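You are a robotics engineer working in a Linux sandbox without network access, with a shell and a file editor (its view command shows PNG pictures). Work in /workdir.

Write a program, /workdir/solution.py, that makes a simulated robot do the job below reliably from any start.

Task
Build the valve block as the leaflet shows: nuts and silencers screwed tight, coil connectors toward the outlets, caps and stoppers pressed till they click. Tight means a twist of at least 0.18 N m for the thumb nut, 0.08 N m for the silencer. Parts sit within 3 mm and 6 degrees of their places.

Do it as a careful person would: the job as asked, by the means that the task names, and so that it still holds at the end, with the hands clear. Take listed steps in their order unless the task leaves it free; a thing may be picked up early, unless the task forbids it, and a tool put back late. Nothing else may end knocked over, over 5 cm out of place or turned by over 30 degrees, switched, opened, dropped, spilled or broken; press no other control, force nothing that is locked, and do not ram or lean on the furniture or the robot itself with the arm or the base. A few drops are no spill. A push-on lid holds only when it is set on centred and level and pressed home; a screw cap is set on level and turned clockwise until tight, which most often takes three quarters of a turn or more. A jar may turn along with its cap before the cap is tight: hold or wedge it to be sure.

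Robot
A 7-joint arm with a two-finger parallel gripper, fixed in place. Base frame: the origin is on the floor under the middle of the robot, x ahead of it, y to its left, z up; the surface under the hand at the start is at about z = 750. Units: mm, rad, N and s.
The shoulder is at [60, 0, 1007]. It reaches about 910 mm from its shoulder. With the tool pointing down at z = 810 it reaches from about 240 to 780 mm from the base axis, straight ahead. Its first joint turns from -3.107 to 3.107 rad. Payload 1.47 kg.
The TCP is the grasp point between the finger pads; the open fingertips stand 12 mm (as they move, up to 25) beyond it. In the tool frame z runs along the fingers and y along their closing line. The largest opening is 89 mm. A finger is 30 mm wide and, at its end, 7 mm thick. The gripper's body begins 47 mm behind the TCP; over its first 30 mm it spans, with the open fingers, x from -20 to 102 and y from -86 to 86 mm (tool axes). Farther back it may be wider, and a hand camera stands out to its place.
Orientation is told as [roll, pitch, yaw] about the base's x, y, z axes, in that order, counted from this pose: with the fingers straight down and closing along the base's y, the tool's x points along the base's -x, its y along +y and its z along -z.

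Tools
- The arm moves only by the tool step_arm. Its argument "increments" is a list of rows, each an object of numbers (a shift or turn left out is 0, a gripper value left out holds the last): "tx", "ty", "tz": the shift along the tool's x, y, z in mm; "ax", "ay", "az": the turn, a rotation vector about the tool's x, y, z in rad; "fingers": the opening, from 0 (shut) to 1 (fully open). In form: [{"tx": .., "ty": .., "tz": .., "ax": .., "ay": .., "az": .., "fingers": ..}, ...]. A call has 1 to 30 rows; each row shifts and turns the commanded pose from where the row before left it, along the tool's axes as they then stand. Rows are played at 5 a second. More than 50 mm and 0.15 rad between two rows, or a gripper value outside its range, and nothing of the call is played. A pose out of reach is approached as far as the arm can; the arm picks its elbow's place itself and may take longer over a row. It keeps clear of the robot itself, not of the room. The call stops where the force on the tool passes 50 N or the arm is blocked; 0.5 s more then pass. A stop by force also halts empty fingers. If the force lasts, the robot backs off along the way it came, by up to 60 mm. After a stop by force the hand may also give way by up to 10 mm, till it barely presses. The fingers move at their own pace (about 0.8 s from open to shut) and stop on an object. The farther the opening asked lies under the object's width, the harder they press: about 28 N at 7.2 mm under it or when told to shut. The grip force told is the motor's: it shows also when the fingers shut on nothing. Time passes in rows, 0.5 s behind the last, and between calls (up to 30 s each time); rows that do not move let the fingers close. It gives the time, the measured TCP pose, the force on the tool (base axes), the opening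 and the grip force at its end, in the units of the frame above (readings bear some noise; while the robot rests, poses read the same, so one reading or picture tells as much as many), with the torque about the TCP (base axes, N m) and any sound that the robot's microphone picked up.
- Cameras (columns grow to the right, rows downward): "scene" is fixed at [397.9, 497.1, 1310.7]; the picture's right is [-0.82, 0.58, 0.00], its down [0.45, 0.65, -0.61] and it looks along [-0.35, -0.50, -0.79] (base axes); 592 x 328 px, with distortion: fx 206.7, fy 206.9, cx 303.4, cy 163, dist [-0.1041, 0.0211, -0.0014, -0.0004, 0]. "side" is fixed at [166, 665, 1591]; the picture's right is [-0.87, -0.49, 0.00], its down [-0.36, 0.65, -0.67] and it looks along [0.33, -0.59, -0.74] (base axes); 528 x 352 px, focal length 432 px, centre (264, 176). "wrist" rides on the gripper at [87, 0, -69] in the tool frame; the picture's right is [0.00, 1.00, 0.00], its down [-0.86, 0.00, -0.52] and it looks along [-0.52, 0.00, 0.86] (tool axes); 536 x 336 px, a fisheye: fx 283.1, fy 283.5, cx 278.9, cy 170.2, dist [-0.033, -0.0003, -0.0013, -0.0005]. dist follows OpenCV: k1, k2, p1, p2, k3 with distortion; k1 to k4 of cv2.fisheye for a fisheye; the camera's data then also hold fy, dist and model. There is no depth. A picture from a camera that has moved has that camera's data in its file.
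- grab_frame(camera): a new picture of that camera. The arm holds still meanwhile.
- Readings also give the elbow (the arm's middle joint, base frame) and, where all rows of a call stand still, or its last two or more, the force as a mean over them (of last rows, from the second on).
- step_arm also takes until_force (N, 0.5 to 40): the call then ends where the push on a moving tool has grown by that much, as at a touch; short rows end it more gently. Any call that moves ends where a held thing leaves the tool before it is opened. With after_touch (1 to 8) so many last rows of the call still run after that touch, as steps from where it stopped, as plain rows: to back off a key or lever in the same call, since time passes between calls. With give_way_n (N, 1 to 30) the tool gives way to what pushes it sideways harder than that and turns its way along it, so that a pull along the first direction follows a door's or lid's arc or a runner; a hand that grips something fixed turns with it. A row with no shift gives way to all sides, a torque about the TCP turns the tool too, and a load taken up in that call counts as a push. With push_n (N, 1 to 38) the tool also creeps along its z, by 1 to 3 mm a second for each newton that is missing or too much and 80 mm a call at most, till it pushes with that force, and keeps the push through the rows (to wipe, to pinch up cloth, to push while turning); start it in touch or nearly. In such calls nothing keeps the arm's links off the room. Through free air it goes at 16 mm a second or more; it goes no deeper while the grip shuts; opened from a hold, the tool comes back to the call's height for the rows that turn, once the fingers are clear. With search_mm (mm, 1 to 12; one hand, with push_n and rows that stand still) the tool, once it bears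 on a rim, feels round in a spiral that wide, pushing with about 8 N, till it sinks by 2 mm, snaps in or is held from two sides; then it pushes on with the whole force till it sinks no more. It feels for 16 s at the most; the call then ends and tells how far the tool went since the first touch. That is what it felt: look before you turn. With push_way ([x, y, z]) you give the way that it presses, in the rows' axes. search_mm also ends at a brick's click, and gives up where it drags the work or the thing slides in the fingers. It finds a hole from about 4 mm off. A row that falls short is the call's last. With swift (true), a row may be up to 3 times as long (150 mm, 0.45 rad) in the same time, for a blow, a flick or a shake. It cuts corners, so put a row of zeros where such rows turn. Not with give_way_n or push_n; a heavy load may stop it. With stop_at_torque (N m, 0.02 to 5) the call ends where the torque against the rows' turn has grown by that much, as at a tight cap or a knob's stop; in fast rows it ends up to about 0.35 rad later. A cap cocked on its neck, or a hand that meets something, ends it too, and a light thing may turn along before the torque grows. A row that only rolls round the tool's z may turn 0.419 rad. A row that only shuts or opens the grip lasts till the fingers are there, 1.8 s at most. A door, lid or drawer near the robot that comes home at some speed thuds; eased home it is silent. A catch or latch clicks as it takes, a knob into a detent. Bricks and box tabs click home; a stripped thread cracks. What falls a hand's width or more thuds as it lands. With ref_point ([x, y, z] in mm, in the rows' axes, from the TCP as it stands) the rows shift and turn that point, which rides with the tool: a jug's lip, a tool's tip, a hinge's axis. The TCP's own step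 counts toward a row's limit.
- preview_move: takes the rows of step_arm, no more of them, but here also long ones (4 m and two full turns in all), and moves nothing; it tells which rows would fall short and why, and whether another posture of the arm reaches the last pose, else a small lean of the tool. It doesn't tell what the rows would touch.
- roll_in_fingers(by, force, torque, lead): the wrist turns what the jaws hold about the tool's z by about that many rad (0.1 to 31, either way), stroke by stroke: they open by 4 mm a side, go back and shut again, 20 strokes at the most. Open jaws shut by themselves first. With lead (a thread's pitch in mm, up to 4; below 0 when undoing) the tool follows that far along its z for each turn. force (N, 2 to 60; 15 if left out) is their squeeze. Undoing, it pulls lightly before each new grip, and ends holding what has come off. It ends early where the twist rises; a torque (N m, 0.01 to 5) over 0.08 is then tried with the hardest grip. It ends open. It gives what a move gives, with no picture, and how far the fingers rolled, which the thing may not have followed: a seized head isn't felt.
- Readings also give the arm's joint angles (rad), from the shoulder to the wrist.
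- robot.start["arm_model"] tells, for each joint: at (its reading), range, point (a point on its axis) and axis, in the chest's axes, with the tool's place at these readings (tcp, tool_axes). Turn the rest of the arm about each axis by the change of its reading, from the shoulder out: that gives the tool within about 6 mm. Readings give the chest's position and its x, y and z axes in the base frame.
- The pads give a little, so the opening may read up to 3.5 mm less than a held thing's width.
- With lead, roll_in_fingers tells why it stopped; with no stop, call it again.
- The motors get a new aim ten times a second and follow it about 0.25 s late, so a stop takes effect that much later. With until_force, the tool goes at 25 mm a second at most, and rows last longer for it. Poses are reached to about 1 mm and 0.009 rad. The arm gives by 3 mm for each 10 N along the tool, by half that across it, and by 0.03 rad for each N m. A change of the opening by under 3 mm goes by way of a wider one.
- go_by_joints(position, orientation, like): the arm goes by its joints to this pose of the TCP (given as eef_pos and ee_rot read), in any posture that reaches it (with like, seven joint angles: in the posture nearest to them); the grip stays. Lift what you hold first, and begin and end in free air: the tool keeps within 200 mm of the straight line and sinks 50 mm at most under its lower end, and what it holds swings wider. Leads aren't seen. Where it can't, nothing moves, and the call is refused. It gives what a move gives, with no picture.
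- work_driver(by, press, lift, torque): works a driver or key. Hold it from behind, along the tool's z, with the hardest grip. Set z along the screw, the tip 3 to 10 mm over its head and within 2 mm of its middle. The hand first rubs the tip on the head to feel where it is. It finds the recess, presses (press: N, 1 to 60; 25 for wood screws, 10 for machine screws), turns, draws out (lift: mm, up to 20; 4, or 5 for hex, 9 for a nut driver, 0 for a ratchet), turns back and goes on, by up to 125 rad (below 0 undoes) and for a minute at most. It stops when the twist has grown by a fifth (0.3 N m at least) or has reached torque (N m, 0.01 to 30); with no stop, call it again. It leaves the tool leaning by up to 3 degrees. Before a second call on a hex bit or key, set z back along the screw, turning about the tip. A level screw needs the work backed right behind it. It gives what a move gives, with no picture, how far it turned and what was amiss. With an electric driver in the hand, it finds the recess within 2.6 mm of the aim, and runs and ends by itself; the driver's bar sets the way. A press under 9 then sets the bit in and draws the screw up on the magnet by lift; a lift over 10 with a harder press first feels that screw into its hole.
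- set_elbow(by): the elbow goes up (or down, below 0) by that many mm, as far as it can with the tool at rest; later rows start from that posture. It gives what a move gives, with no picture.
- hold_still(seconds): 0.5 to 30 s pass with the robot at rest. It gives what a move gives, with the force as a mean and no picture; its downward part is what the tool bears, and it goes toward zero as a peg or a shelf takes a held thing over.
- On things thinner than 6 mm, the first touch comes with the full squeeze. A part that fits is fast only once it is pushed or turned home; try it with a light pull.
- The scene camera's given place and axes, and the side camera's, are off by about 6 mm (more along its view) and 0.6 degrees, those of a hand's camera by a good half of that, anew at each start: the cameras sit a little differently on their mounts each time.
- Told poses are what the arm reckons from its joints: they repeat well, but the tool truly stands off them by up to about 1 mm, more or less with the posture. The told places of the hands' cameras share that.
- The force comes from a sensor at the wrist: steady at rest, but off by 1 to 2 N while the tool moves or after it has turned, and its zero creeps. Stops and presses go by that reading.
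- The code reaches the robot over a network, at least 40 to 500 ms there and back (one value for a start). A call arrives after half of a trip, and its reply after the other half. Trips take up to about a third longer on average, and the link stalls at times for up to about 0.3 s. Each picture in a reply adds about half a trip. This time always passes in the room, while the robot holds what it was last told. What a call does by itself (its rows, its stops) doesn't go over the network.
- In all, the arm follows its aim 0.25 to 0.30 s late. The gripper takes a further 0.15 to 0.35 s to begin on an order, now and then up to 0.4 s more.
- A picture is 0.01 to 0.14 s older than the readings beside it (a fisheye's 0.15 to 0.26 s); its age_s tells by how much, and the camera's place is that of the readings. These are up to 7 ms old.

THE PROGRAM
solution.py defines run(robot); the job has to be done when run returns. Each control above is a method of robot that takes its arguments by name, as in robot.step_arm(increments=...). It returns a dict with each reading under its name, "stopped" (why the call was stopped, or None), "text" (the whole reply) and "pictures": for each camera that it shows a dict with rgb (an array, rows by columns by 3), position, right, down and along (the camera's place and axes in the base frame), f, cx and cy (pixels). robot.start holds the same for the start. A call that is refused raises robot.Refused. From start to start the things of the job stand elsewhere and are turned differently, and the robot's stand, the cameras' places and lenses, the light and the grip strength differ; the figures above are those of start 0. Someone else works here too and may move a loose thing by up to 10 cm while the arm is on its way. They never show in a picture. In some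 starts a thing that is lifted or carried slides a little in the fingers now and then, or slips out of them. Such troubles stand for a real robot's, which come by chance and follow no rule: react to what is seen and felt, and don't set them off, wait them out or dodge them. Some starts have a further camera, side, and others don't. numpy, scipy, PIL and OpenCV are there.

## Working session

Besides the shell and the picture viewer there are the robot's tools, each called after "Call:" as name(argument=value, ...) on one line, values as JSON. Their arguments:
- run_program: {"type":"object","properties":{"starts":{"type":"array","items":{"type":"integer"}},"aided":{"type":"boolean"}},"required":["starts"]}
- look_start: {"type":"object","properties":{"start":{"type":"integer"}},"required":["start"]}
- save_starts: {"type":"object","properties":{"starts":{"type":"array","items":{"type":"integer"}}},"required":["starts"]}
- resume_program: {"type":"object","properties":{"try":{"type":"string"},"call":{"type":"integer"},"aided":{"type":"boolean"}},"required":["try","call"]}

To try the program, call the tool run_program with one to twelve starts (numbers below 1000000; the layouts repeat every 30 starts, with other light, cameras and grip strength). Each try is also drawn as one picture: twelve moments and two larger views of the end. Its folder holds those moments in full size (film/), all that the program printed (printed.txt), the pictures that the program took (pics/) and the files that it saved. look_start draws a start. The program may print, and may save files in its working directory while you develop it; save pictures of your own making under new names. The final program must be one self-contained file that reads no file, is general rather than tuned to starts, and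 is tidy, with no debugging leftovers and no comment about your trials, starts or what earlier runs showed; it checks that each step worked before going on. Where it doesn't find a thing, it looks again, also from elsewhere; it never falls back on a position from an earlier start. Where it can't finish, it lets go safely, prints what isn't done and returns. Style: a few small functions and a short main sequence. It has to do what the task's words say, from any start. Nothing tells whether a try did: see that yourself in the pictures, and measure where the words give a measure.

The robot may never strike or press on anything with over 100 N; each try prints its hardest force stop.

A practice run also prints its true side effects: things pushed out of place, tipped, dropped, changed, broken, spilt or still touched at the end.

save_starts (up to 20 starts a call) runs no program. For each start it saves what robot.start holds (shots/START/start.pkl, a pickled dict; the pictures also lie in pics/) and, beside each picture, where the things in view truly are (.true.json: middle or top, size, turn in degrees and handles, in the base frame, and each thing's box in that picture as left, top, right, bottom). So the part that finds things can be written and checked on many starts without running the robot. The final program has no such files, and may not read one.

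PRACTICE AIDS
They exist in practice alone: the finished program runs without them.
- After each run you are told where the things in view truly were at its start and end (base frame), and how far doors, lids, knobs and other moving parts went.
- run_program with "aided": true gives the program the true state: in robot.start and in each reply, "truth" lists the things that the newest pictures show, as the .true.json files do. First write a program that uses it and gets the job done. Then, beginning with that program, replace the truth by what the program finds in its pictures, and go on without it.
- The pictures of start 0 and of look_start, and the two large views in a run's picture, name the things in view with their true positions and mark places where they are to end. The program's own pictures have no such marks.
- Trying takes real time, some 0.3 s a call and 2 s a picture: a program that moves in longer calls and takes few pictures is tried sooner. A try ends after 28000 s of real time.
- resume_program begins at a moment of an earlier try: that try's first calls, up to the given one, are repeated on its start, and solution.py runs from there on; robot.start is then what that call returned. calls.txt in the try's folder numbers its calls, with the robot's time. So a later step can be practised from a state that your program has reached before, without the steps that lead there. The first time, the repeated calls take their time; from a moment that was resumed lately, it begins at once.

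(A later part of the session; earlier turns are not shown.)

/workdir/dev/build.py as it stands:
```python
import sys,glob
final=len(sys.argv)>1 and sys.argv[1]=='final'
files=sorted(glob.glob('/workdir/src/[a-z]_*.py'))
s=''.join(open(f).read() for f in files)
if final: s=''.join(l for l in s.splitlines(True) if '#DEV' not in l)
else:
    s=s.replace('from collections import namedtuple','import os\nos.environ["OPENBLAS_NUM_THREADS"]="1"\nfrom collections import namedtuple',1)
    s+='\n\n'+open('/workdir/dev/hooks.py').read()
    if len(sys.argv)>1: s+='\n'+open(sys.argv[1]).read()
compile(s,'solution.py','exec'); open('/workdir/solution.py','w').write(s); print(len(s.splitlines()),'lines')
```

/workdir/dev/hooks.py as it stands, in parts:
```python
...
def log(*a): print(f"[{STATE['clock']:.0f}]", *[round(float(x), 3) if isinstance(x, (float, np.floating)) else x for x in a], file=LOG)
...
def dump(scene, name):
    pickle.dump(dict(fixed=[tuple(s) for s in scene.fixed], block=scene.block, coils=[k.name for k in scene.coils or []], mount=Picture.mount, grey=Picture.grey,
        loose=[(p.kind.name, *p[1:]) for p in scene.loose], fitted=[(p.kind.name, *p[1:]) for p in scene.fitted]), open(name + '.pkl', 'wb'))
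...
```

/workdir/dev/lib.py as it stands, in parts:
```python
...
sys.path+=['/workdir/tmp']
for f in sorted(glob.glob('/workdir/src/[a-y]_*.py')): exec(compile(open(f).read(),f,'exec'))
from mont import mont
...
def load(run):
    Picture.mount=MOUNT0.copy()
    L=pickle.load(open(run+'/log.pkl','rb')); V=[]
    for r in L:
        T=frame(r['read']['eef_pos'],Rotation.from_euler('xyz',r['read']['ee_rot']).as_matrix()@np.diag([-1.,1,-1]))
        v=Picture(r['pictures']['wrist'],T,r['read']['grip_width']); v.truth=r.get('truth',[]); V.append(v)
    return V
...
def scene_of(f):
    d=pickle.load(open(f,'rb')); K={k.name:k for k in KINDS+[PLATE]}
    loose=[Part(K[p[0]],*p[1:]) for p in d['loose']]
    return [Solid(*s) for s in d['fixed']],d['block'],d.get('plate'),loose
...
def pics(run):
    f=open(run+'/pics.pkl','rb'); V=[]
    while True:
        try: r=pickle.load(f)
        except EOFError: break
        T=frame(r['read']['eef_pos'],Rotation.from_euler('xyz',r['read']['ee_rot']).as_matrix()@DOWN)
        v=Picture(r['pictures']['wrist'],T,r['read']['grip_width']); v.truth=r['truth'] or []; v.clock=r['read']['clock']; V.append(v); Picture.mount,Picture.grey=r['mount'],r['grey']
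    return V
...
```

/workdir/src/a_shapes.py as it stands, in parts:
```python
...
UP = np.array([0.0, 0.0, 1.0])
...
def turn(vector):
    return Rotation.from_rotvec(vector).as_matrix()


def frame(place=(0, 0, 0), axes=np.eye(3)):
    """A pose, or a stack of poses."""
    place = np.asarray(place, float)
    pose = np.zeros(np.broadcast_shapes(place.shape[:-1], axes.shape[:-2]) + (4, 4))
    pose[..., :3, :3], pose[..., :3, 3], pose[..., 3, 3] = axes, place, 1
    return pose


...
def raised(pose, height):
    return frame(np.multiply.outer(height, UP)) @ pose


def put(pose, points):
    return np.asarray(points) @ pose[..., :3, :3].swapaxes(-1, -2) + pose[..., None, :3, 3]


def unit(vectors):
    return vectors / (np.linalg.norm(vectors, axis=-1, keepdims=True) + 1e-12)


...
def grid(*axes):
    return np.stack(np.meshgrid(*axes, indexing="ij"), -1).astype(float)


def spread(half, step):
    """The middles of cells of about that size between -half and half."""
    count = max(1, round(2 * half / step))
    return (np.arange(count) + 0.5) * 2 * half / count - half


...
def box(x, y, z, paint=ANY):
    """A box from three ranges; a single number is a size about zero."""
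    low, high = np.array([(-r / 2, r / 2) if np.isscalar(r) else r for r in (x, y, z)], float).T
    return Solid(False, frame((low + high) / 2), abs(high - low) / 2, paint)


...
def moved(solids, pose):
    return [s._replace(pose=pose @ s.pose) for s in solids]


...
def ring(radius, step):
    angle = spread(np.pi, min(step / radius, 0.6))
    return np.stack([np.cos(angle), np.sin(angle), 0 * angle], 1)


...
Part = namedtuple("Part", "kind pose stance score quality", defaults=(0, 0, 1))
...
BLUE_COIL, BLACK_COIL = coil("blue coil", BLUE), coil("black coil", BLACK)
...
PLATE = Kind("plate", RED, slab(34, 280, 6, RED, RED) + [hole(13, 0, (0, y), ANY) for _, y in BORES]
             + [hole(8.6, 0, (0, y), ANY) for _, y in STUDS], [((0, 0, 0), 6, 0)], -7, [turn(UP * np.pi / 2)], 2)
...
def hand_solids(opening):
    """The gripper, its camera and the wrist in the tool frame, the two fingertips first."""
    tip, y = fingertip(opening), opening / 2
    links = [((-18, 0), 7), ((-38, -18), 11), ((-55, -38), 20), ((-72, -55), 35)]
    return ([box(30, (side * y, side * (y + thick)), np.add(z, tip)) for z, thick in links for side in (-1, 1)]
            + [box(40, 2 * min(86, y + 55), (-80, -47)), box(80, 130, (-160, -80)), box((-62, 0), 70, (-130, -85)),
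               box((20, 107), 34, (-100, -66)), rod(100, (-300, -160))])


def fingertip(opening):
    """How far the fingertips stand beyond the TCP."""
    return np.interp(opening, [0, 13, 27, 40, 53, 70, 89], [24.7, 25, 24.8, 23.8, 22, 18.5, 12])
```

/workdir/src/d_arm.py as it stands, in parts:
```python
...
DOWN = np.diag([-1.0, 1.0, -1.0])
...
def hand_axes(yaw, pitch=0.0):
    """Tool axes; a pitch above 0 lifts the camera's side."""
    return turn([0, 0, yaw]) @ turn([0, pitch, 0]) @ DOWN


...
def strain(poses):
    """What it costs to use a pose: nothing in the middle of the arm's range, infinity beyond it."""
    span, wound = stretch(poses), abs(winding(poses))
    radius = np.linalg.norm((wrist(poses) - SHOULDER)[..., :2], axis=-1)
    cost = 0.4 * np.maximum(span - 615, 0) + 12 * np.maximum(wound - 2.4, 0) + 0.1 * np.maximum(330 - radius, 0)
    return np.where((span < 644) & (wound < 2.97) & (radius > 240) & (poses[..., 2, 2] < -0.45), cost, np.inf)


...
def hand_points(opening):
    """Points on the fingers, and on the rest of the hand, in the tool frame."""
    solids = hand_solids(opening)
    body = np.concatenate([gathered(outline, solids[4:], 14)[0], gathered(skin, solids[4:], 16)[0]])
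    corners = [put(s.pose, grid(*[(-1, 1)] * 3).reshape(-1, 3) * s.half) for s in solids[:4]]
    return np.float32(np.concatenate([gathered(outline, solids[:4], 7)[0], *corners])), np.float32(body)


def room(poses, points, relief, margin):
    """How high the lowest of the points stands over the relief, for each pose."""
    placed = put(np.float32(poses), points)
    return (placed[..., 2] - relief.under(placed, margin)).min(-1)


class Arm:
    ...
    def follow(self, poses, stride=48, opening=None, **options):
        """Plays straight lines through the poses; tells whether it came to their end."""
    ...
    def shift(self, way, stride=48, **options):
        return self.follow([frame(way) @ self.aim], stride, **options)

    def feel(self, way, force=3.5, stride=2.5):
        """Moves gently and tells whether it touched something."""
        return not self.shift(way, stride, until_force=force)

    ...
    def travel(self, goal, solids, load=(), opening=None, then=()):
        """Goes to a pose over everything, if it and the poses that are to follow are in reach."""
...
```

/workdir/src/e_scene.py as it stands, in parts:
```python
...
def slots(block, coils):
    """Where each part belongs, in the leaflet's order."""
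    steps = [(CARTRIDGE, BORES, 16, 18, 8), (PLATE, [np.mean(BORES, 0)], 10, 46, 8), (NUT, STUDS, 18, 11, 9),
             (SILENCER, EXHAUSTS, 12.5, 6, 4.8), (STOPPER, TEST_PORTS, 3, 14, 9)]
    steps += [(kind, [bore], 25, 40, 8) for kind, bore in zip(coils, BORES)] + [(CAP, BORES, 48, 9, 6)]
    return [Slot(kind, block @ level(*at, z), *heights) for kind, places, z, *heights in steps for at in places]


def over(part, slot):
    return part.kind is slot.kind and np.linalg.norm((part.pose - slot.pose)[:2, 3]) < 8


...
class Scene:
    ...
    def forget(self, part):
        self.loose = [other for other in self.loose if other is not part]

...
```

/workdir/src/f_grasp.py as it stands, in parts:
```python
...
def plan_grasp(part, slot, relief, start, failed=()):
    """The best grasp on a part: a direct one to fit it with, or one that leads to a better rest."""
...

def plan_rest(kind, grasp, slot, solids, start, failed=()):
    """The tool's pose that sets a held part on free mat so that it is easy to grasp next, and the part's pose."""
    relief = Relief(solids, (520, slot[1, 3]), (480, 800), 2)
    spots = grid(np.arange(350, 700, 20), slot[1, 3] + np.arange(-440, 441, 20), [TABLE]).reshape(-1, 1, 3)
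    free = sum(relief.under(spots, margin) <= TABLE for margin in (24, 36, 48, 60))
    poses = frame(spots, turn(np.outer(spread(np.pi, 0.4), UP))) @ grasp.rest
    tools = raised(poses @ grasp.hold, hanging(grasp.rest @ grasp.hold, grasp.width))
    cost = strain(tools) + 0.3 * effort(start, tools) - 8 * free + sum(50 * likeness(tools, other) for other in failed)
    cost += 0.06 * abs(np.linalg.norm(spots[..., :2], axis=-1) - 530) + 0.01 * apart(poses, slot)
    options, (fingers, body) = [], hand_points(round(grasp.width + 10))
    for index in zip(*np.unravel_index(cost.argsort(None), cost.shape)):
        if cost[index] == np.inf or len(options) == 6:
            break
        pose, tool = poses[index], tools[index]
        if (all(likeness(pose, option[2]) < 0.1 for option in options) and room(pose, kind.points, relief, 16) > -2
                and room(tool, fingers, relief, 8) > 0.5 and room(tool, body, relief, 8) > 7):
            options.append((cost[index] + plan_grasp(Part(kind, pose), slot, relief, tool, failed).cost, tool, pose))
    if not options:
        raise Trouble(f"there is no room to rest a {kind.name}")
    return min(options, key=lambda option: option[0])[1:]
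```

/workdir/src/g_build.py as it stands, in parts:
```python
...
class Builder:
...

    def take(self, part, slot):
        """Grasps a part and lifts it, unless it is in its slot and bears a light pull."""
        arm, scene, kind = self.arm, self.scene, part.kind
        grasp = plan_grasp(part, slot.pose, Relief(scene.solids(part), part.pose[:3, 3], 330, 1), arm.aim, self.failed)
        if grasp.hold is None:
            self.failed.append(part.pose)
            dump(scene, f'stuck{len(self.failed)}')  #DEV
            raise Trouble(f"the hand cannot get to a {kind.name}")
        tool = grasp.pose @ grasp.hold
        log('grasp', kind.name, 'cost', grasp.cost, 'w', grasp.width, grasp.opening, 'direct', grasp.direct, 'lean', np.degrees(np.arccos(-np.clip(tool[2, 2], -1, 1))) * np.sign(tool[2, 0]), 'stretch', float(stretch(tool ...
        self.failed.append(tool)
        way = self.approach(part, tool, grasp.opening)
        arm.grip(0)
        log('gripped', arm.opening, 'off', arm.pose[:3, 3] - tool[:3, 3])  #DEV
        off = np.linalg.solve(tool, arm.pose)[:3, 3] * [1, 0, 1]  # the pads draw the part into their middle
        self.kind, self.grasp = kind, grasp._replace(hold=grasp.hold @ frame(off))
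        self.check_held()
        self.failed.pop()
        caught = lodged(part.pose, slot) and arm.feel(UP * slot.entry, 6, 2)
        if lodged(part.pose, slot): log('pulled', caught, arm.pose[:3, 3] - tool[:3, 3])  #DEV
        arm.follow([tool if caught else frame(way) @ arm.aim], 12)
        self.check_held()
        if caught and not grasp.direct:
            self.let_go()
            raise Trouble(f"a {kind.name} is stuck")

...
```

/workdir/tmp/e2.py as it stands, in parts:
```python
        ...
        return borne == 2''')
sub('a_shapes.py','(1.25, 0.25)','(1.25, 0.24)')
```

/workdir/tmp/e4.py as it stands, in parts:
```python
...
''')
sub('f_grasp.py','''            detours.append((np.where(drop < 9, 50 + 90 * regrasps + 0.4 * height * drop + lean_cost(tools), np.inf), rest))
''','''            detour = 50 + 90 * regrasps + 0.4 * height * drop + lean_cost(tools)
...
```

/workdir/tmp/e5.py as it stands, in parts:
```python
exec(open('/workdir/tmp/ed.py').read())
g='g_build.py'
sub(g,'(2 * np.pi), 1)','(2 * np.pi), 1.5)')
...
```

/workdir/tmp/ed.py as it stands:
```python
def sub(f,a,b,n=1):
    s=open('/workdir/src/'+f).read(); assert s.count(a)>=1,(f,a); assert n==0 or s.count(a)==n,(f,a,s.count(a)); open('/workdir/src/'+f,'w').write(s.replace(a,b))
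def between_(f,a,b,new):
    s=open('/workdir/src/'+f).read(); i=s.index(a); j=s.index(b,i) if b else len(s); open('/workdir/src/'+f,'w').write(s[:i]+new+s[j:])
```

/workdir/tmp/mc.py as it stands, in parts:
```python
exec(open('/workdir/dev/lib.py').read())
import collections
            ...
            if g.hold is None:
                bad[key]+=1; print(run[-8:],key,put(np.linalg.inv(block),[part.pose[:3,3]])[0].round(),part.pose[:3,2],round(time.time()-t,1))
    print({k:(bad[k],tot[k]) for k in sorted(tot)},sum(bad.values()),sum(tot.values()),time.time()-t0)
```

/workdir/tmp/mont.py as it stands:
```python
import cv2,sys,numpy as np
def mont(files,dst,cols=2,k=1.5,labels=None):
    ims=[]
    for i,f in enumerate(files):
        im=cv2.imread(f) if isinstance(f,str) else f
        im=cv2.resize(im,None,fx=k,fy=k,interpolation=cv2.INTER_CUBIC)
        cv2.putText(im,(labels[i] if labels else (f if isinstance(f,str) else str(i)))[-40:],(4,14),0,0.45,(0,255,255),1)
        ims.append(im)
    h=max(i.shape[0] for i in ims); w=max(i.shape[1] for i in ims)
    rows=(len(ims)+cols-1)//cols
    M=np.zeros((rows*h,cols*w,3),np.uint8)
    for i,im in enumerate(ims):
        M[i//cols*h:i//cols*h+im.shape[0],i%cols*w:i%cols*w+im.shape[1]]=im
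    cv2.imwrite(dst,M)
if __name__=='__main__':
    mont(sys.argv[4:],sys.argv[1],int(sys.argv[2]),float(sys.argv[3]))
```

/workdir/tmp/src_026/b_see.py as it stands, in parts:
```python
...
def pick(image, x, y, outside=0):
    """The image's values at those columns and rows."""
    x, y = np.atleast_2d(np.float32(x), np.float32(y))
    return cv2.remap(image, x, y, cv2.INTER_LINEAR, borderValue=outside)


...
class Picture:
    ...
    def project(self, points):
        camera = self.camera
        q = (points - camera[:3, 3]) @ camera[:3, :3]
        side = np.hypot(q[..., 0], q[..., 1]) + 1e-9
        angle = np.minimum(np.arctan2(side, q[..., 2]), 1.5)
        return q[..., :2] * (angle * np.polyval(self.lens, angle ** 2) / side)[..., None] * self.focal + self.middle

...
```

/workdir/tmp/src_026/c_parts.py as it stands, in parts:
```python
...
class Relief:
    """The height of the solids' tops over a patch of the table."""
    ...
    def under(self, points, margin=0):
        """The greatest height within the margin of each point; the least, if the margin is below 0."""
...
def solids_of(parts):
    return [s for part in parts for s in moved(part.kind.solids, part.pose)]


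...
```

```bash
cd /workdir && for f in $(grep -l "met at" runs/0[12]*/log.txt); do echo $f; grep -B7 "met at" $f | grep -v picture | cut -c1-150; done; cat > tmp/x.py <<'E'
exec(open('/workdir/dev/lib.py').read())
rows=[]
for run,n,pos,rot,w in (('runs/027_start48',146,[611.6,-153.3,781.5],[0,0,2.969],42.5),('runs/030_start211',14,[486.8,-137.1,781.5],[0,0,-3.002],43.5)):
    fixed,block,_,loose=scene_of(run.replace('030','027')+'/s0.pkl')
    S=slots(block,[BLACK_COIL,BLUE_COIL]*2)
    solids=fixed+solids_of([Part(s.kind,s.pose) for s in S[:11]])
    R=Relief(solids,pos,60,0.25); im=cv2.applyColorMap(np.uint8(np.clip((R.heights-750)*4,0,255)),cv2.COLORMAP_VIRIDIS)
    T=frame(pos,Rotation.from_euler('xyz',rot).as_matrix()@DOWN)
    for s in moved(hand_solids(w)[:4],T):
        c=put(s.pose,np.array([[-1,-1,1],[1,-1,1],[1,1,1],[-1,1,1]])*s.half); p=((c[:,:2]-R.corner)/R.cell)[:,::-1].round().astype(np.int32)
        cv2.polylines(im,[p],True,(0,0,255)); print(c[:,2].max())
    V=pics(run); v=V[n]
    rows.append(np.hstack([im[:480,:480],cv2.resize(v.rgb[...,::-1],(766,480))]))
cv2.imwrite('tmp/m.png',np.vstack(rows))
E
python3 tmp/x.py
```

```text
runs/019_start154/log.txt
[880] refit blue coil [ 606.6  -370.26  770.67] moved [-0.13  0.26  0.14] st None q 0.668 TRUE noid coil [610.0, -366.0, 767.0] y144.0 t34
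[880] grasp blue coil cost 67.257 w 30.0 39.0 direct False lean -13.493 stretch 589.546 wind -1.434
   . [610.7, -363.5, 831.9] [0.003, -0.236, -2.204] F [-0.1, 0.2, 0.1] Tz 0.01 w 38.7 0.0 J [-0.5  0.8 -0.   1.2 -0.3  1.1 -1.3]  
[886] stayed 1120.585 2034.239 TRUE noid coil [610.0, -366.0, 767.0] y144.0 t34
   . [611.2, -364.5, 796.9] [0.002, -0.237, -2.204] F [-0.2, -0.9, 0.6] Tz 0.05 w 38.7 0.0 J [-0.5  0.9 -0.   1.3 -0.3  1.1 -1.3] stopped in row 11: t
   . [611.3, -364.0, 797.2] [0.003, -0.236, -2.204] F [-0.1, -1.0, 0.6] Tz 0.02 w 38.7 0.1 J [-0.5  0.9 -0.   1.3 -0.3  1.1 -1.3] stopped in row 2: th
[890] met at [ 0.06 -0.19  6.26]
runs/019_start168/log.txt
[1159] refit black coil [ 611.96 -154.87  765.  ] moved [-0.27 -0.06  0.  ] st 2 q 0.413 TRUE noid coil [606.0, -153.0, 765.0] y-132.0 t90
[1159] grasp black coil cost 238.542 w 30.0 42.0 direct False lean -0.0 stretch 497.589 wind -0.097
   . [611.8, -154.7, 817.4] [0.003, 0.0, 2.963] F [0.0, -0.1, 0.0] Tz 0.0 w 42.5 0.1 J [-0.3  0.5  0.   1.8 -0.   0.8 -0.1]  
[1165] stayed 694.646 1906.024 TRUE noid coil [606.0, -153.0, 765.0] y-132.0 t90
   . [612.2, -154.3, 782.1] [0.005, 0.0, 2.963] F [0.2, 0.0, 0.3] Tz 0.0 w 42.5 0.0 J [-0.3  0.6  0.   1.8 -0.   0.8 -0.1] stopped in row 10: the forc
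   . [612.3, -154.4, 782.1] [0.005, 0.0, 2.963] F [-0.1, -0.1, 0.0] Tz 0.0 w 42.5 0.1 J [-0.3  0.6  0.   1.8 -0.   0.8 -0.1] stopped in row 2: the for
[1169] met at [0.34 0.47 4.53]
--
[1315] refit black coil [ 612.09 -154.85  765.  ] moved [ 0.1  -0.44  0.  ] st 2 q 0.392 TRUE noid coil [606.0, -153.0, 765.0] y-132.0 t90
[1315] grasp black coil cost 239.222 w 30.0 42.0 direct False lean 0.0 stretch 497.704 wind -0.092
   . [612.8, -154.5, 817.3] [0.0, -0.002, 2.957] F [0.0, 0.3, -0.1] Tz 0.01 w 42.5 0.1 J [-0.4  0.5  0.2  1.8 -0.1  0.8 -0. ]  
[1321] stayed 606.446 1948.672 TRUE noid coil [606.0, -153.0, 765.0] y-132.0 t90
   . [612.5, -154.6, 782.2] [0.002, -0.003, 2.955] F [-0.7, -0.1, 0.7] Tz -0.01 w 42.5 0.1 J [-0.4  0.6  0.1  1.8 -0.1  0.8 -0. ] stopped in row 10: t
   . [612.4, -154.7, 782.2] [0.002, -0.003, 2.957] F [-0.2, 0.0, 0.0] Tz 0.0 w 42.5 0.1 J [-0.4  0.6  0.1  1.8 -0.1  0.8 -0. ] stopped in row 2: the f
[1325] met at [0.31 0.15 4.63]
runs/027_start48/log.txt
[1460] refit black coil [ 612.  -153.8  765. ] moved [0.15 0.24 0.  ] st 2 q 0.407 TRUE noid coil [606.0, -153.0, 765.0] y-132.0 t90
[1460] grasp black coil cost 238.549 w 30.0 42.0 direct False lean -0.0 stretch 497.34 wind -0.102
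   . [611.6, -153.8, 816.4] [0.002, -0.002, 2.969] F [-0.1, 0.2, 0.1] Tz 0.01 w 42.5 0.0 J [-0.2  0.5 -0.1  1.8  0.1  0.8 -0.2]  
[1468] stayed 411.418 1906.073 TRUE noid coil [606.0, -153.0, 765.0] y-132.0 t90
   . [611.6, -153.3, 781.5] [0.004, -0.004, 2.969] F [-0.5, 0.6, 0.6] Tz -0.03 w 42.5 0.1 J [-0.2  0.6 -0.1  1.8  0.1  0.8 -0.2] stopped in row 10: th
   . [611.9, -153.7, 781.8] [0.004, -0.002, 2.969] F [0.0, 0.1, 0.2] Tz -0.01 w 42.5 0.0 J [-0.2  0.6 -0.1  1.8  0.1  0.8 -0.2] stopped in row 1: the 
[1472] met at [-0.1   0.1   4.23]
758.0461538461539
758.0461538461539
776.0461538461539
776.0461538461539
758.1846153846154
758.1846153846154
776.1846153846154
776.1846153846154
```

View /workdir/tmp/m.png

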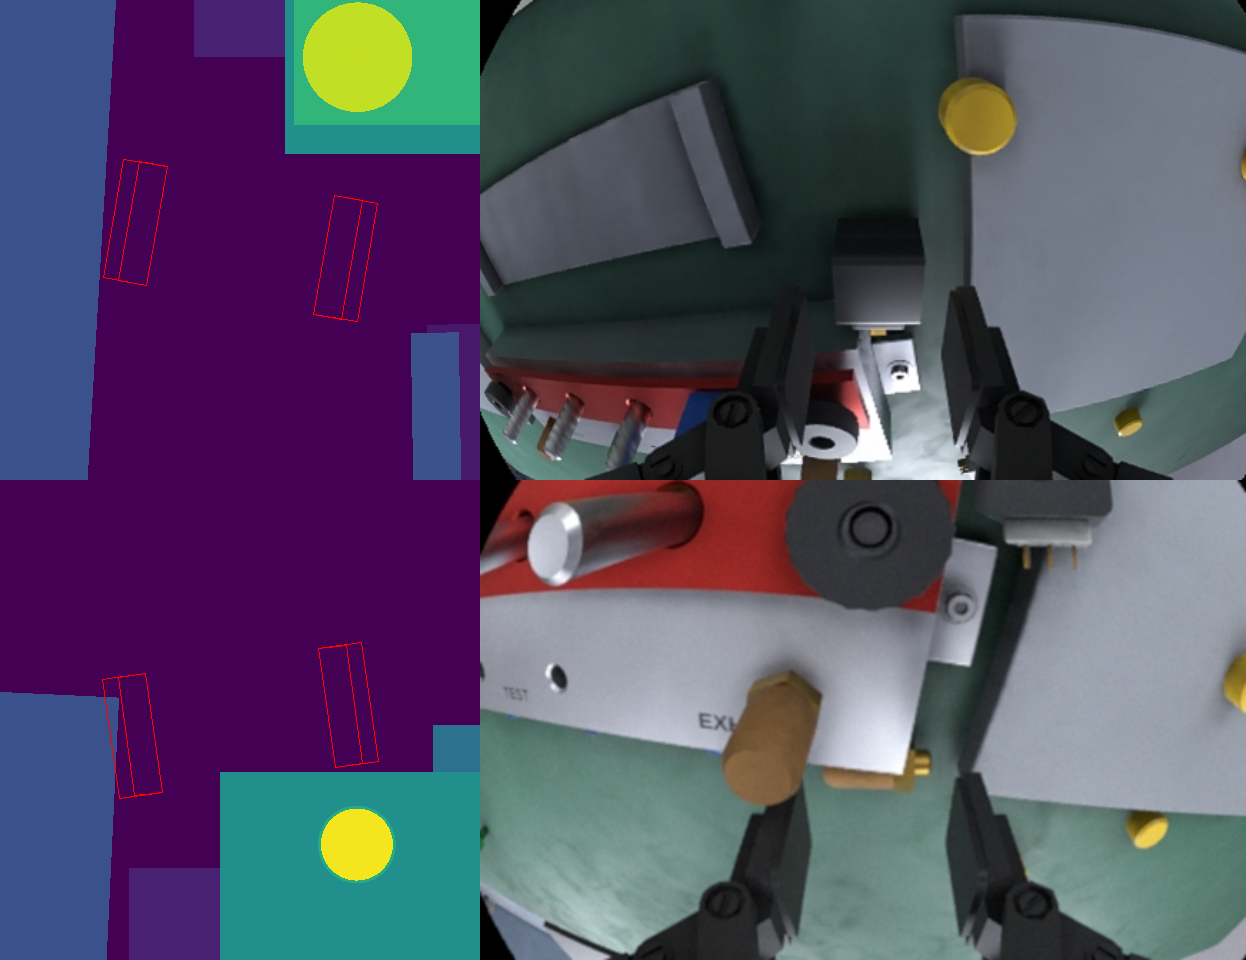

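```bash
cd /workdir && cat > tmp/x.py <<'E'
exec(open('/workdir/dev/lib.py').read())
V=pics('runs/030_start211'); v=V[14]; print(v.opening)
ims=[]
for x in (15,8):
    g=grid([x],np.arange(10,70,0.1),np.arange(-50,30,0.1))[0].swapaxes(0,1)
    p=v.project(put(v.tool,g.reshape(-1,3))).reshape(*g.shape[:2],2)
    im=(255*(np.clip(pick(np.float32(v.rgb),p[...,0],p[...,1]),0,255)[...,::-1]/255)**0.5).astype(np.uint8).copy()
    for s in hand_solids(v.opening)[:8]:
        a=s.pose[:3,3]-s.half; b=s.pose[:3,3]+s.half
        cv2.rectangle(im,(int((a[1]-10)*10),int((a[2]+50)*10)),(int((b[1]-10)*10),int((b[2]+50)*10)),(0,0,255),1)
    ims.append(im)
cv2.imwrite('tmp/m.png',np.hstack(ims))
E
python3 tmp/x.py
```

```text
43.5
```

View /workdir/tmp/m.png

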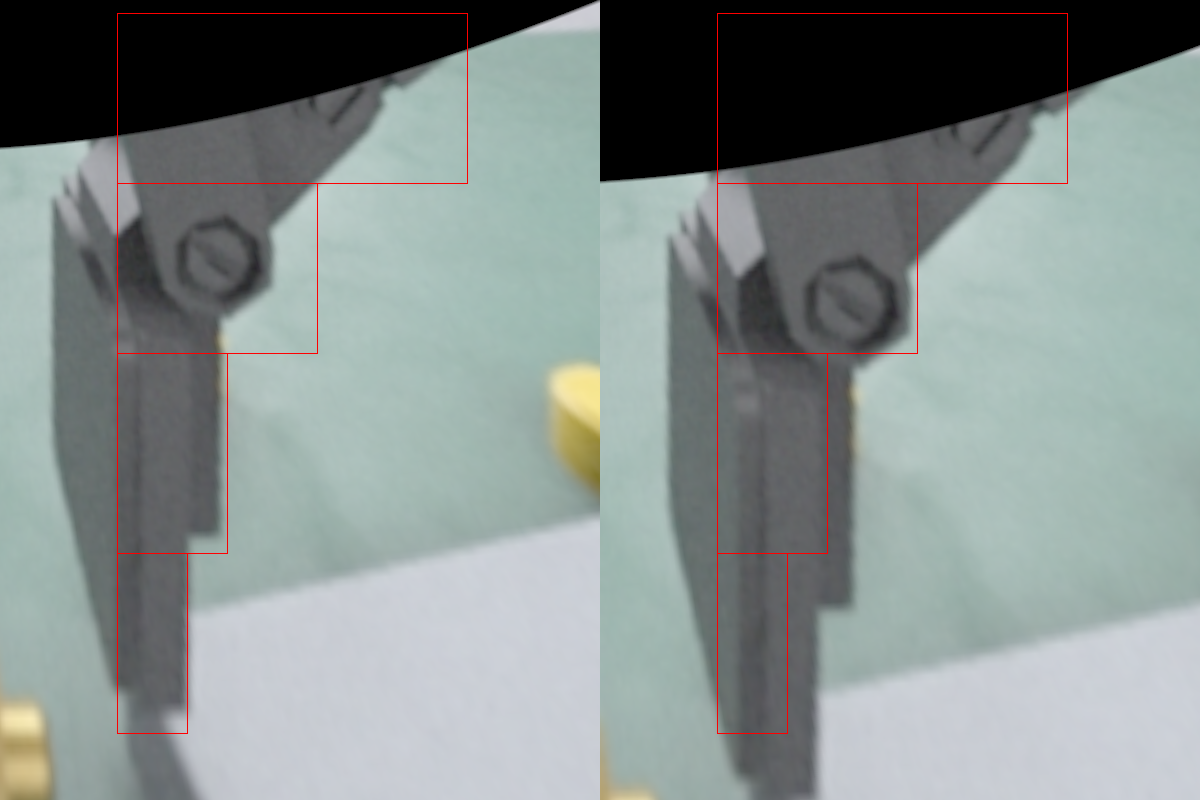

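```bash
cd /workdir && python3 - <<'E'
exec(open('/workdir/tmp/ed.py').read())
sub('a_shapes.py','''    """The gripper, its camera and the wrist in the tool frame, the two fingertips first."""
    tip, y = fingertip(opening), opening / 2
    links = [((-18, 0), 7), ((-38, -18), 11), ((-55, -38), 20), ((-72, -55), 35)]
    return ([box(30, (side * y, side * (y + thick)), np.add(z, tip)) for z, thick in links for side in (-1, 1)]
''','''    """The gripper, its camera and the wrist in the tool frame; first the two fingers, then the ribs on their backs."""
    tip, y = fingertip(opening), opening / 2
    links = [(30, 7, (-38, 0)), (12, 15, (-38, -8)), (30, 20, (-55, -38)), (30, 35, (-72, -55))]
    return ([box(x, (side * y, side * (y + thick)), np.add(z, tip)) for x, thick, z in links for side in (-1, 1)]
''')
E
grep -n "hand_solids" src/*.py; (timeout 570 python3 tmp/mc.py runs/023_start169 > tmp/o1 &  timeout 570 python3 tmp/mc.py runs/019_start131 >tmp/o2; wait); cat tmp/o1 tmp/o2 | sed 's/np.int64//g'
```

```text
src/a_shapes.py:265:def hand_solids(opening):
src/b_see.py:46:        fingers = moved(hand_solids(self.opening)[:9], self.tool)
src/d_arm.py:67:    solids = hand_solids(opening)
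start169 ('cartridge', (2)) [-52.   8.   2.] [ 0. -0. -1.] 1.5
start169 ('cap', (1)) [ -13. -123.   10.] [0.89 0.45 0.04] 7.1
start169 ('cap', (1)) [  57. -101.  -22.] [-0.04 -1.    0.04] 6.0
start169 ('stopper', (1)) [ 55. 142. -24.] [ 0.23 -0.97  0.  ] 6.5
{('cap', (1)): (2, 6), ('cap', (2)): (0, 3), ('cartridge', (0)): (0, 3), ('cartridge', (1)): (0, 8), ('cartridge', (2)): (1, 5), ('coil', (0)): (0, 3), ('coil', (1)): (0, 4), ('coil', (2)): (0, 4), ('coil', (3)): (0, 2), ('nut', (0)): (0, 1), ('nut', (1)): (0, 2), ('nut', (2)): (0, 2), ('silencer', (0)): (0, 1), ('silencer', (1)): (0, 3), ('stopper', (1)): (1, 11), ('stopper', (2)): (0, 2)} 4 60 167.60828351974487
start131 ('cartridge', (2)) [-52.   8.   2.] [ 0. -0. -1.] 1.4
start131 ('cap', (1)) [-60.  -6. -22.] [ 0.55 -0.84  0.04] 6.9
start131 ('silencer', (1)) [-7. 11.  9.] [-0.   -1.   -0.02] 8.0
{('cap', (0)): (0, 2), ('cap', (1)): (1, 13), ('cap', (2)): (0, 1), ('cartridge', (0)): (0, 3), ('cartridge', (1)): (0, 7), ('cartridge', (2)): (1, 4), ('coil', (0)): (0, 4), ('coil', (1)): (0, 2), ('coil', (2)): (0, 1), ('coil', (3)): (0, 3), ('nut', (1)): (0, 1), ('nut', (2)): (0, 3), ('silencer', (0)): (0, 2), ('silencer', (1)): (1, 5), ('silencer', (2)): (0, 1), ('stopper', (0)): (0, 1), ('stopper', (1)): (0, 7)} 3 60 165.53261184692383
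```

```bash
cd /workdir && cat > tmp/cmp.py <<'E'
import sys
src=sys.argv[1]
exec(open('/workdir/dev/lib.py').read().replace('/workdir/src/',f'/workdir/{src}/'))
runs={}
for f in sorted(glob.glob('runs/0[12]*_start*/s0.pkl')): runs[int(f.split('start')[1].split('/')[0])%30]=f
out={}
for l,f in sorted(runs.items()):
    try: fixed,block,_,loose=scene_of(f)
    except Exception as e: print(l,'skip',e); continue
    S=slots(block,[BLACK_COIL,BLUE_COIL]*2)
    for i,p in enumerate(loose):
        slot=next(s for s in S if s.kind is p.kind)
        g=plan_grasp(p,slot.pose,Relief(fixed+solids_of(q for q in loose if q is not p),p.pose[:3,3],330,1),frame([500,0,950],hand_axes(np.pi)))
        out[l,i]=(p.kind.name,p.stance,float(g.cost),g.opening and round(g.opening-g.width,1),bool(g.direct),f)
pickle.dump(out,open(f'tmp/cmp_{src[-3:]}.pkl','wb'))
E
(timeout 570 python3 tmp/cmp.py src & timeout 570 python3 tmp/cmp.py tmp/src_026; wait); python3 - <<'E'
import pickle
a=pickle.load(open('/workdir/tmp/cmp_026.pkl','rb')); b=pickle.load(open('/workdir/tmp/cmp_src.pkl','rb'))
print(len(a),sorted({k[0] for k in a}))
for k in a:
    if abs(a[k][2]-b[k][2])>5 or b[k][2]>250: print(k,a[k][:2],round(min(a[k][2],9999)),a[k][3:5],'->',round(min(b[k][2],9999)),b[k][3:5])
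E
```

```text
553 [0, 1, 2, 3, 4, 5, 6, 7, 8, 9, 10, 11, 12, 13, 14, 15, 16, 17, 18, 19, 20, 21, 22, 23, 24, 25, 26, 28, 29]
(0, 14) ('black coil', 0) 15 (np.float64(12.0), True) -> 20 (np.float64(9.0), True)
(12, 19) ('thumb nut', None) 9999 (None, False) -> 9999 (None, False)
(13, 11) ('cap', 0) 90 (np.float64(6.0), False) -> 82 (np.float64(9.0), False)
(14, 11) ('cartridge', 1) 96 (np.float64(12.0), False) -> 109 (np.float64(12.0), False)
(25, 8) ('silencer', 1) 9999 (None, False) -> 305 (np.float64(9.0), False)
(26, 15) ('black coil', 0) 267 (np.float64(4.0), False) -> 265 (np.float64(4.0), False)
```

```bash
cd /workdir && cp -r src tmp/src_030 && python3 - <<'E'
exec(open('/workdir/tmp/ed.py').read())
sub('f_grasp.py','''def plan_rest(''','''def plan_drag(part, relief):
    """A pose in which the shut fingertips stand on a part, and the way to draw it out into the open."""
    points, hand, ways = put(part.pose, part.kind.points), np.concatenate(hand_points(0)), 30 * ring(30, 6)
    swept = points + np.linspace(ways / 4, ways, 4)[:, :, None]
    way = ways[sum((relief.under(swept, margin) > swept[..., 2] + 2).mean((0, 2)) for margin in (0, 8, 16)).argmin()]
    top = points[points[:, 2] > points[:, 2].max() - 1].mean(0) + UP * fingertip(0)
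    tools = frame(top, turn(np.outer(spread(np.pi, 0.2), UP)) @ DOWN) @ frame(grid(spread(12, 3), [-4, 0, 4], [0]))
    tools = tools.reshape(-1, 4, 4)
    clear = np.minimum(*(room(frame(shift) @ tools, hand, relief, 2) for shift in (0 * way, way)))
    cost = np.where(clear > 3, strain(tools) + (tools[:, :3, 3] - top) @ unit(way), np.inf)
    return (tools[cost.argmin()], way) if cost.min() < np.inf else None


def plan_rest(''')
sub('g_build.py','''    def take(self, part, slot):''','''    def drag(self, part, tool, way):
        """Draws a part away from what hems it in."""
        arm = self.arm
        arm.travel(raised(tool, 20), self.scene.solids(), opening=0, then=[tool])
        self.scene.forget(part)
        if arm.feel(UP * -24):
            pressed = raised(arm.aim, -1.2)
            arm.follow([pressed, frame(way) @ pressed], 4, until_force=15)
        log('dragged', way, (arm.pose - tool)[:3, 3], arm.reading['ft_force'])  #DEV
        arm.shift(UP * 30)

    def take(self, part, slot):''')
sub('g_build.py','''        grasp = plan_grasp(part, slot.pose, Relief(scene.solids(part), part.pose[:3, 3], 330, 1), arm.aim, self.failed)
        if grasp.hold is None:
            self.failed.append(part.pose)
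            dump(scene, f'stuck{len(self.failed)}')  #DEV
''','''        relief = Relief(scene.solids(part), part.pose[:3, 3], 330, 1)
        grasp = plan_grasp(part, slot.pose, relief, arm.aim, self.failed)
        if grasp.hold is None:
            self.failed.append(part.pose)
            dump(scene, f'stuck{len(self.failed)}')  #DEV
            if kind is not PLATE and not over(part, slot) and (drag := plan_drag(part, relief)):
                self.drag(part, *drag)
''')
s=open('/workdir/tmp/t_211.py').read()
open('/workdir/tmp/t_211b.py','w').write("_holds = holds\nholds = lambda kind: [t for t in _holds(kind) if abs(t.width - kind.width) < 1]\n"+s)
s=open('/workdir/tmp/mc.py').read()
s=s.replace("round(time.time()-t,1))","round(time.time()-t,1),(lambda d: d and (d[0][:3,3]-part.pose[:3,3],d[1]))(plan_drag(part,Relief(solids,part.pose[:3,3],330,1))))")
open('/workdir/tmp/mc.py','w').write(s)
E
python3 dev/build.py tmp/t_211b.py; (timeout 570 python3 tmp/mc.py runs/023_start169 > tmp/o1 &  timeout 570 python3 tmp/mc.py runs/019_start131 >tmp/o2; wait); cat tmp/o1 tmp/o2 | sed 's/np.int64//g' | grep start
```

```text
1696 lines
start169 ('cartridge', (2)) [-52.   8.   2.] [ 0. -0. -1.] 1.6 (array([10.57,  3.8 , 58.7 ]), array([-28.62,  -8.98,  -0.  ]))
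start169 ('cap', (1)) [ -13. -123.   10.] [0.89 0.45 0.04] 7.5 (array([ 3.3 , -6.68, 34.89]), array([ -7.52, -29.04,  -0.  ]))
start169 ('cap', (1)) [  57. -101.  -22.] [-0.04 -1.    0.04] 6.7 (array([ 6.39, -9.09, 34.89]), array([30.,  0.,  0.]))
start169 ('stopper', (1)) [ 55. 142. -24.] [ 0.23 -0.97  0.  ] 6.6 (array([  8.8 , -14.29,  32.56]), array([29.39,  6.04,  0.  ]))
start131 ('cartridge', (2)) [-52.   8.   2.] [ 0. -0. -1.] 1.6 (array([10.57,  3.8 , 58.7 ]), array([-28.62,  -8.98,  -0.  ]))
start131 ('cap', (1)) [-60.  -6. -22.] [ 0.55 -0.84  0.04] 7.2 (array([ -4.19, -10.08,  34.89]), array([-28.62,   8.98,   0.  ]))
start131 ('silencer', (1)) [-7. 11.  9.] [-0.   -1.   -0.02] 9.0 (array([10.05, -0.23, 33.87]), array([-29.85,  -3.04,  -0.  ]))
```

Call:
resume_program(try="026_start211", call=378)

```text
start 211: the program ran to its end; ended at 1266 s after 179 calls; force stops 0; side effects: none; picture: runs/031_start211/film.png
truly, at the start (base frame, mm): valve cartridge middle [713.0, 239.0, 784.0], turned 47.0 degrees; solenoid coil middle [585.0, -163.0, 778.0], turned -72.0 degrees; valve cartridge middle [551.0, 469.0, 784.0], turned -35.0 degrees; solenoid coil middle [722.0, -283.0, 765.0], turned -44.0 degrees; valve cartridge middle [628.0, 497.0, 784.0], turned -125.0 degrees; solenoid coil middle [489.0, -449.0, 765.0], turned 127.0 degrees; valve cartridge middle [431.0, 230.0, 784.0], turned -131.0 degrees; solenoid coil middle [584.0, -436.0, 765.0], turned -107.0 degrees; retaining plate middle [660.0, 0.0, 769.0], turned -90.0 degrees; coil cap middle [459.0, -281.0, 757.0], turned 59.0 degrees; coil cap middle [550.0, -279.0, 773.0], turned -112.0 degrees; coil cap middle [605.0, -32.0, 757.0], turned -162.0 degrees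; coil cap middle [427.0, -207.0, 757.0], turned -80.0 degrees; thumb nut middle [536.0, 312.0, 782.0], turned 7.0 degrees; silencer middle [730.0, 114.0, 768.0], turned -140.0 degrees; test port stopper middle [429.0, 147.0, 767.0], turned 95.0 degrees
truly, at the end (base frame, mm): valve cartridge middle [566.0, -27.0, 798.0], turned -28.0 degrees; solenoid coil middle [585.0, -163.0, 778.0], turned -72.0 degrees; valve cartridge middle [566.0, 27.0, 798.0], turned -102.0 degrees; solenoid coil middle [722.0, -283.0, 765.0], turned -44.0 degrees; valve cartridge middle [566.0, 81.0, 798.0], turned 149.0 degrees; solenoid coil middle [489.0, -449.0, 765.0], turned 127.0 degrees; valve cartridge middle [566.0, -81.0, 798.0], turned 124.0 degrees; solenoid coil middle [584.0, -436.0, 765.0], turned -107.0 degrees; retaining plate middle [567.0, 0.0, 789.0], turned -90.0 degrees; coil cap middle [459.0, -281.0, 757.0], turned 59.0 degrees; coil cap middle [550.0, -279.0, 773.0], turned -112.0 degrees; coil cap middle [605.0, -32.0, 757.0], turned -162.0 degrees; coil cap middle [427.0, -207.0, 757.0], turned -80.0 degrees; thumb nut middle [566.0, 124.0, 800.0], turned 173.0 degrees; silencer middle [518.0, -108.0, 795.0], turned -95.0 degrees; test port stopper middle [429.0, 147.0, 767.0], turned 95.0 degrees
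fitted
```

```bash
cd /workdir && grep -v '^   \.' runs/031_start211/log.txt | grep -v seed | cut -c1-200; grep -B5 -A1 dragged runs/031_start211/log.txt | cut -c1-170
```

```text
[968] refit silencer [ 486.05 -137.27  759.2 ] moved [ 0.02 -0.27  0.  ] st 1 q 0.563 
[986] dragged [-28.62   8.98   0.  ] [-28.8    8.63  -2.24] [-0.2, 0.5, 0.7]
[987] TROUBLE the hand cannot get to a silencer
[1017] refit silencer [ 467.73 -132.18  759.2 ] moved [ 0.24 -0.    0.  ] st 1 q 0.535 
[1017] grasp silencer cost 120.482 w 18.0 30.0 direct False lean -41.668 stretch 288.501 wind -1.52
[1017] straighten [-1.2 -0.   1.1  2.4 -0.1  0.9 -0.5]
[1028] stayed 333.109 756.775 
[1032] gripped 17.6 off [-0.37 -0.02 -0.2 ]
[1033] rest [410.   327.99 768.5 ] lean 50.0 drop 0.0 stretch 273.985 wind -1.005
[1037] TROUBLE the fingers do not hold the silencer
[1067] refit silencer [ 486.42 -145.03  759.2 ] moved [ 1.12 -0.05  0.  ] st 1 q 0.603 
[1088] dragged [-26.23  14.56   0.  ] [-25.22  14.24  -0.96] [0.9, -0.4, 2.8]
[1089] TROUBLE the hand cannot get to a silencer
[1089] straighten [-1.6  0.3  1.3  2.4 -0.5  0.7 -1.3]
[1125] refit silencer [ 460.08 -131.33  759.2 ] moved [-0.03 -0.09  0.  ] st 1 q 0.561 
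[1125] grasp silencer cost 106.312 w 18.0 27.0 direct False lean -31.1 stretch 460.647 wind 0.582
[1132] stayed 398.405 821.721 
[1136] gripped 18.1 off [0.53 0.33 0.79]
[1138] rest [410.   327.99 768.5 ] lean 60.0 drop 0.0 stretch 420.366 wind 1.838
[1147] set down [ 0.47  0.36 -0.55]
[1152] straighten [-0.2  0.3  1.2  2.2 -0.9  1.   2.1]
[1160] refit silencer [409.83 327.47 768.5 ] moved [-0.17 -0.52  0.  ] st 0 q 0.569 
[1160] grasp silencer cost 8.258 w 18.0 30.0 direct True lean 0.0 stretch 404.57 wind 1.014
[1163] stayed 409.276 838.275 
[1167] gripped 18.1 off [-0.23 -0.67 -0.13]
[1175] first touch [-0.89 -0.21  3.  ]
[1245] rolled 18.343 t rose to the torque asked for None 2.1
[1257] rolled 0.035 t rose to the torque asked for None 2.101
[1264] SITS? silencer [-0.27 -0.24 -1.8 ] turn 0 q 0.577 
   . picture 13
[968] refit silencer [ 486.05 -137.27  759.2 ] moved [ 0.02 -0.27  0.  ] st 1 q 0.563 
   . [486.2, -147.4, 814.0] [0.0, -0.002, -1.822] F [0.0, 0.1, 0.0] Tz -0.01 w 0.0 22.8 J [-0.7  0.2  0.4  2.3 -0.1  0.7 -1.6]  
   . [487.0, -147.5, 792.3] [0.0, -0.002, -1.822] F [0.0, 0.4, 0.4] Tz 0.0 w 0.0 22.5 J [-0.7  0.3  0.3  2.3 -0.2  0.6 -1.5] stopped in row 10: the force on the tool chan
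   . [457.6, -138.7, 791.0] [0.0, -0.002, -1.822] F [-0.2, 0.5, 0.7] Tz 0.01 w 0.0 22.8 J [-0.7  0.2  0.4  2.4 -0.1  0.6 -1.6]  
[986] dragged [-28.62   8.98   0.  ] [-28.8    8.63  -2.24] [-0.2, 0.5, 0.7]
   . [458.0, -138.2, 821.3] [0.0, -0.002, -1.822] F [0.0, 0.1, 0.1] Tz 0.0 w 0.0 22.6 J [-0.7  0.1  0.4  2.4 -0.1  0.6 -1.6]  
--
   . picture 30
[1067] refit silencer [ 486.42 -145.03  759.2 ] moved [ 1.12 -0.05  0.  ] st 1 q 0.603 
   . [485.3, -148.0, 813.3] [0.002, 0.0, -1.824] F [0.1, 0.0, 0.1] Tz 0.0 w 0.0 23.5 J [-1.5  0.4  1.1  2.3 -0.6  0.8 -1.2]  
   . [486.1, -148.0, 792.3] [0.002, 0.0, -1.824] F [0.2, 0.1, 0.6] Tz 0.0 w 0.0 23.2 J [-1.4  0.5  1.1  2.3 -0.7  0.7 -1.2] stopped in row 10: the force on the tool chang
   . [460.2, -134.0, 792.3] [0.003, 0.0, -1.826] F [0.9, -0.4, 2.8] Tz -0.01 w 0.0 23.1 J [-1.5  0.4  1.2  2.4 -0.6  0.7 -1.2]  
[1088] dragged [-26.23  14.56   0.  ] [-25.22  14.24  -0.96] [0.9, -0.4, 2.8]
   . [459.4, -133.9, 820.8] [0.003, -0.002, -1.824] F [0.2, -0.1, 0.6] Tz 0.0 w 0.0 22.3 J [-1.6  0.3  1.3  2.4 -0.5  0.7 -1.3]  
```

```bash
cd /workdir && cp -r src tmp/src_031 && python3 dev/build.py
```

```text
1685 lines
```

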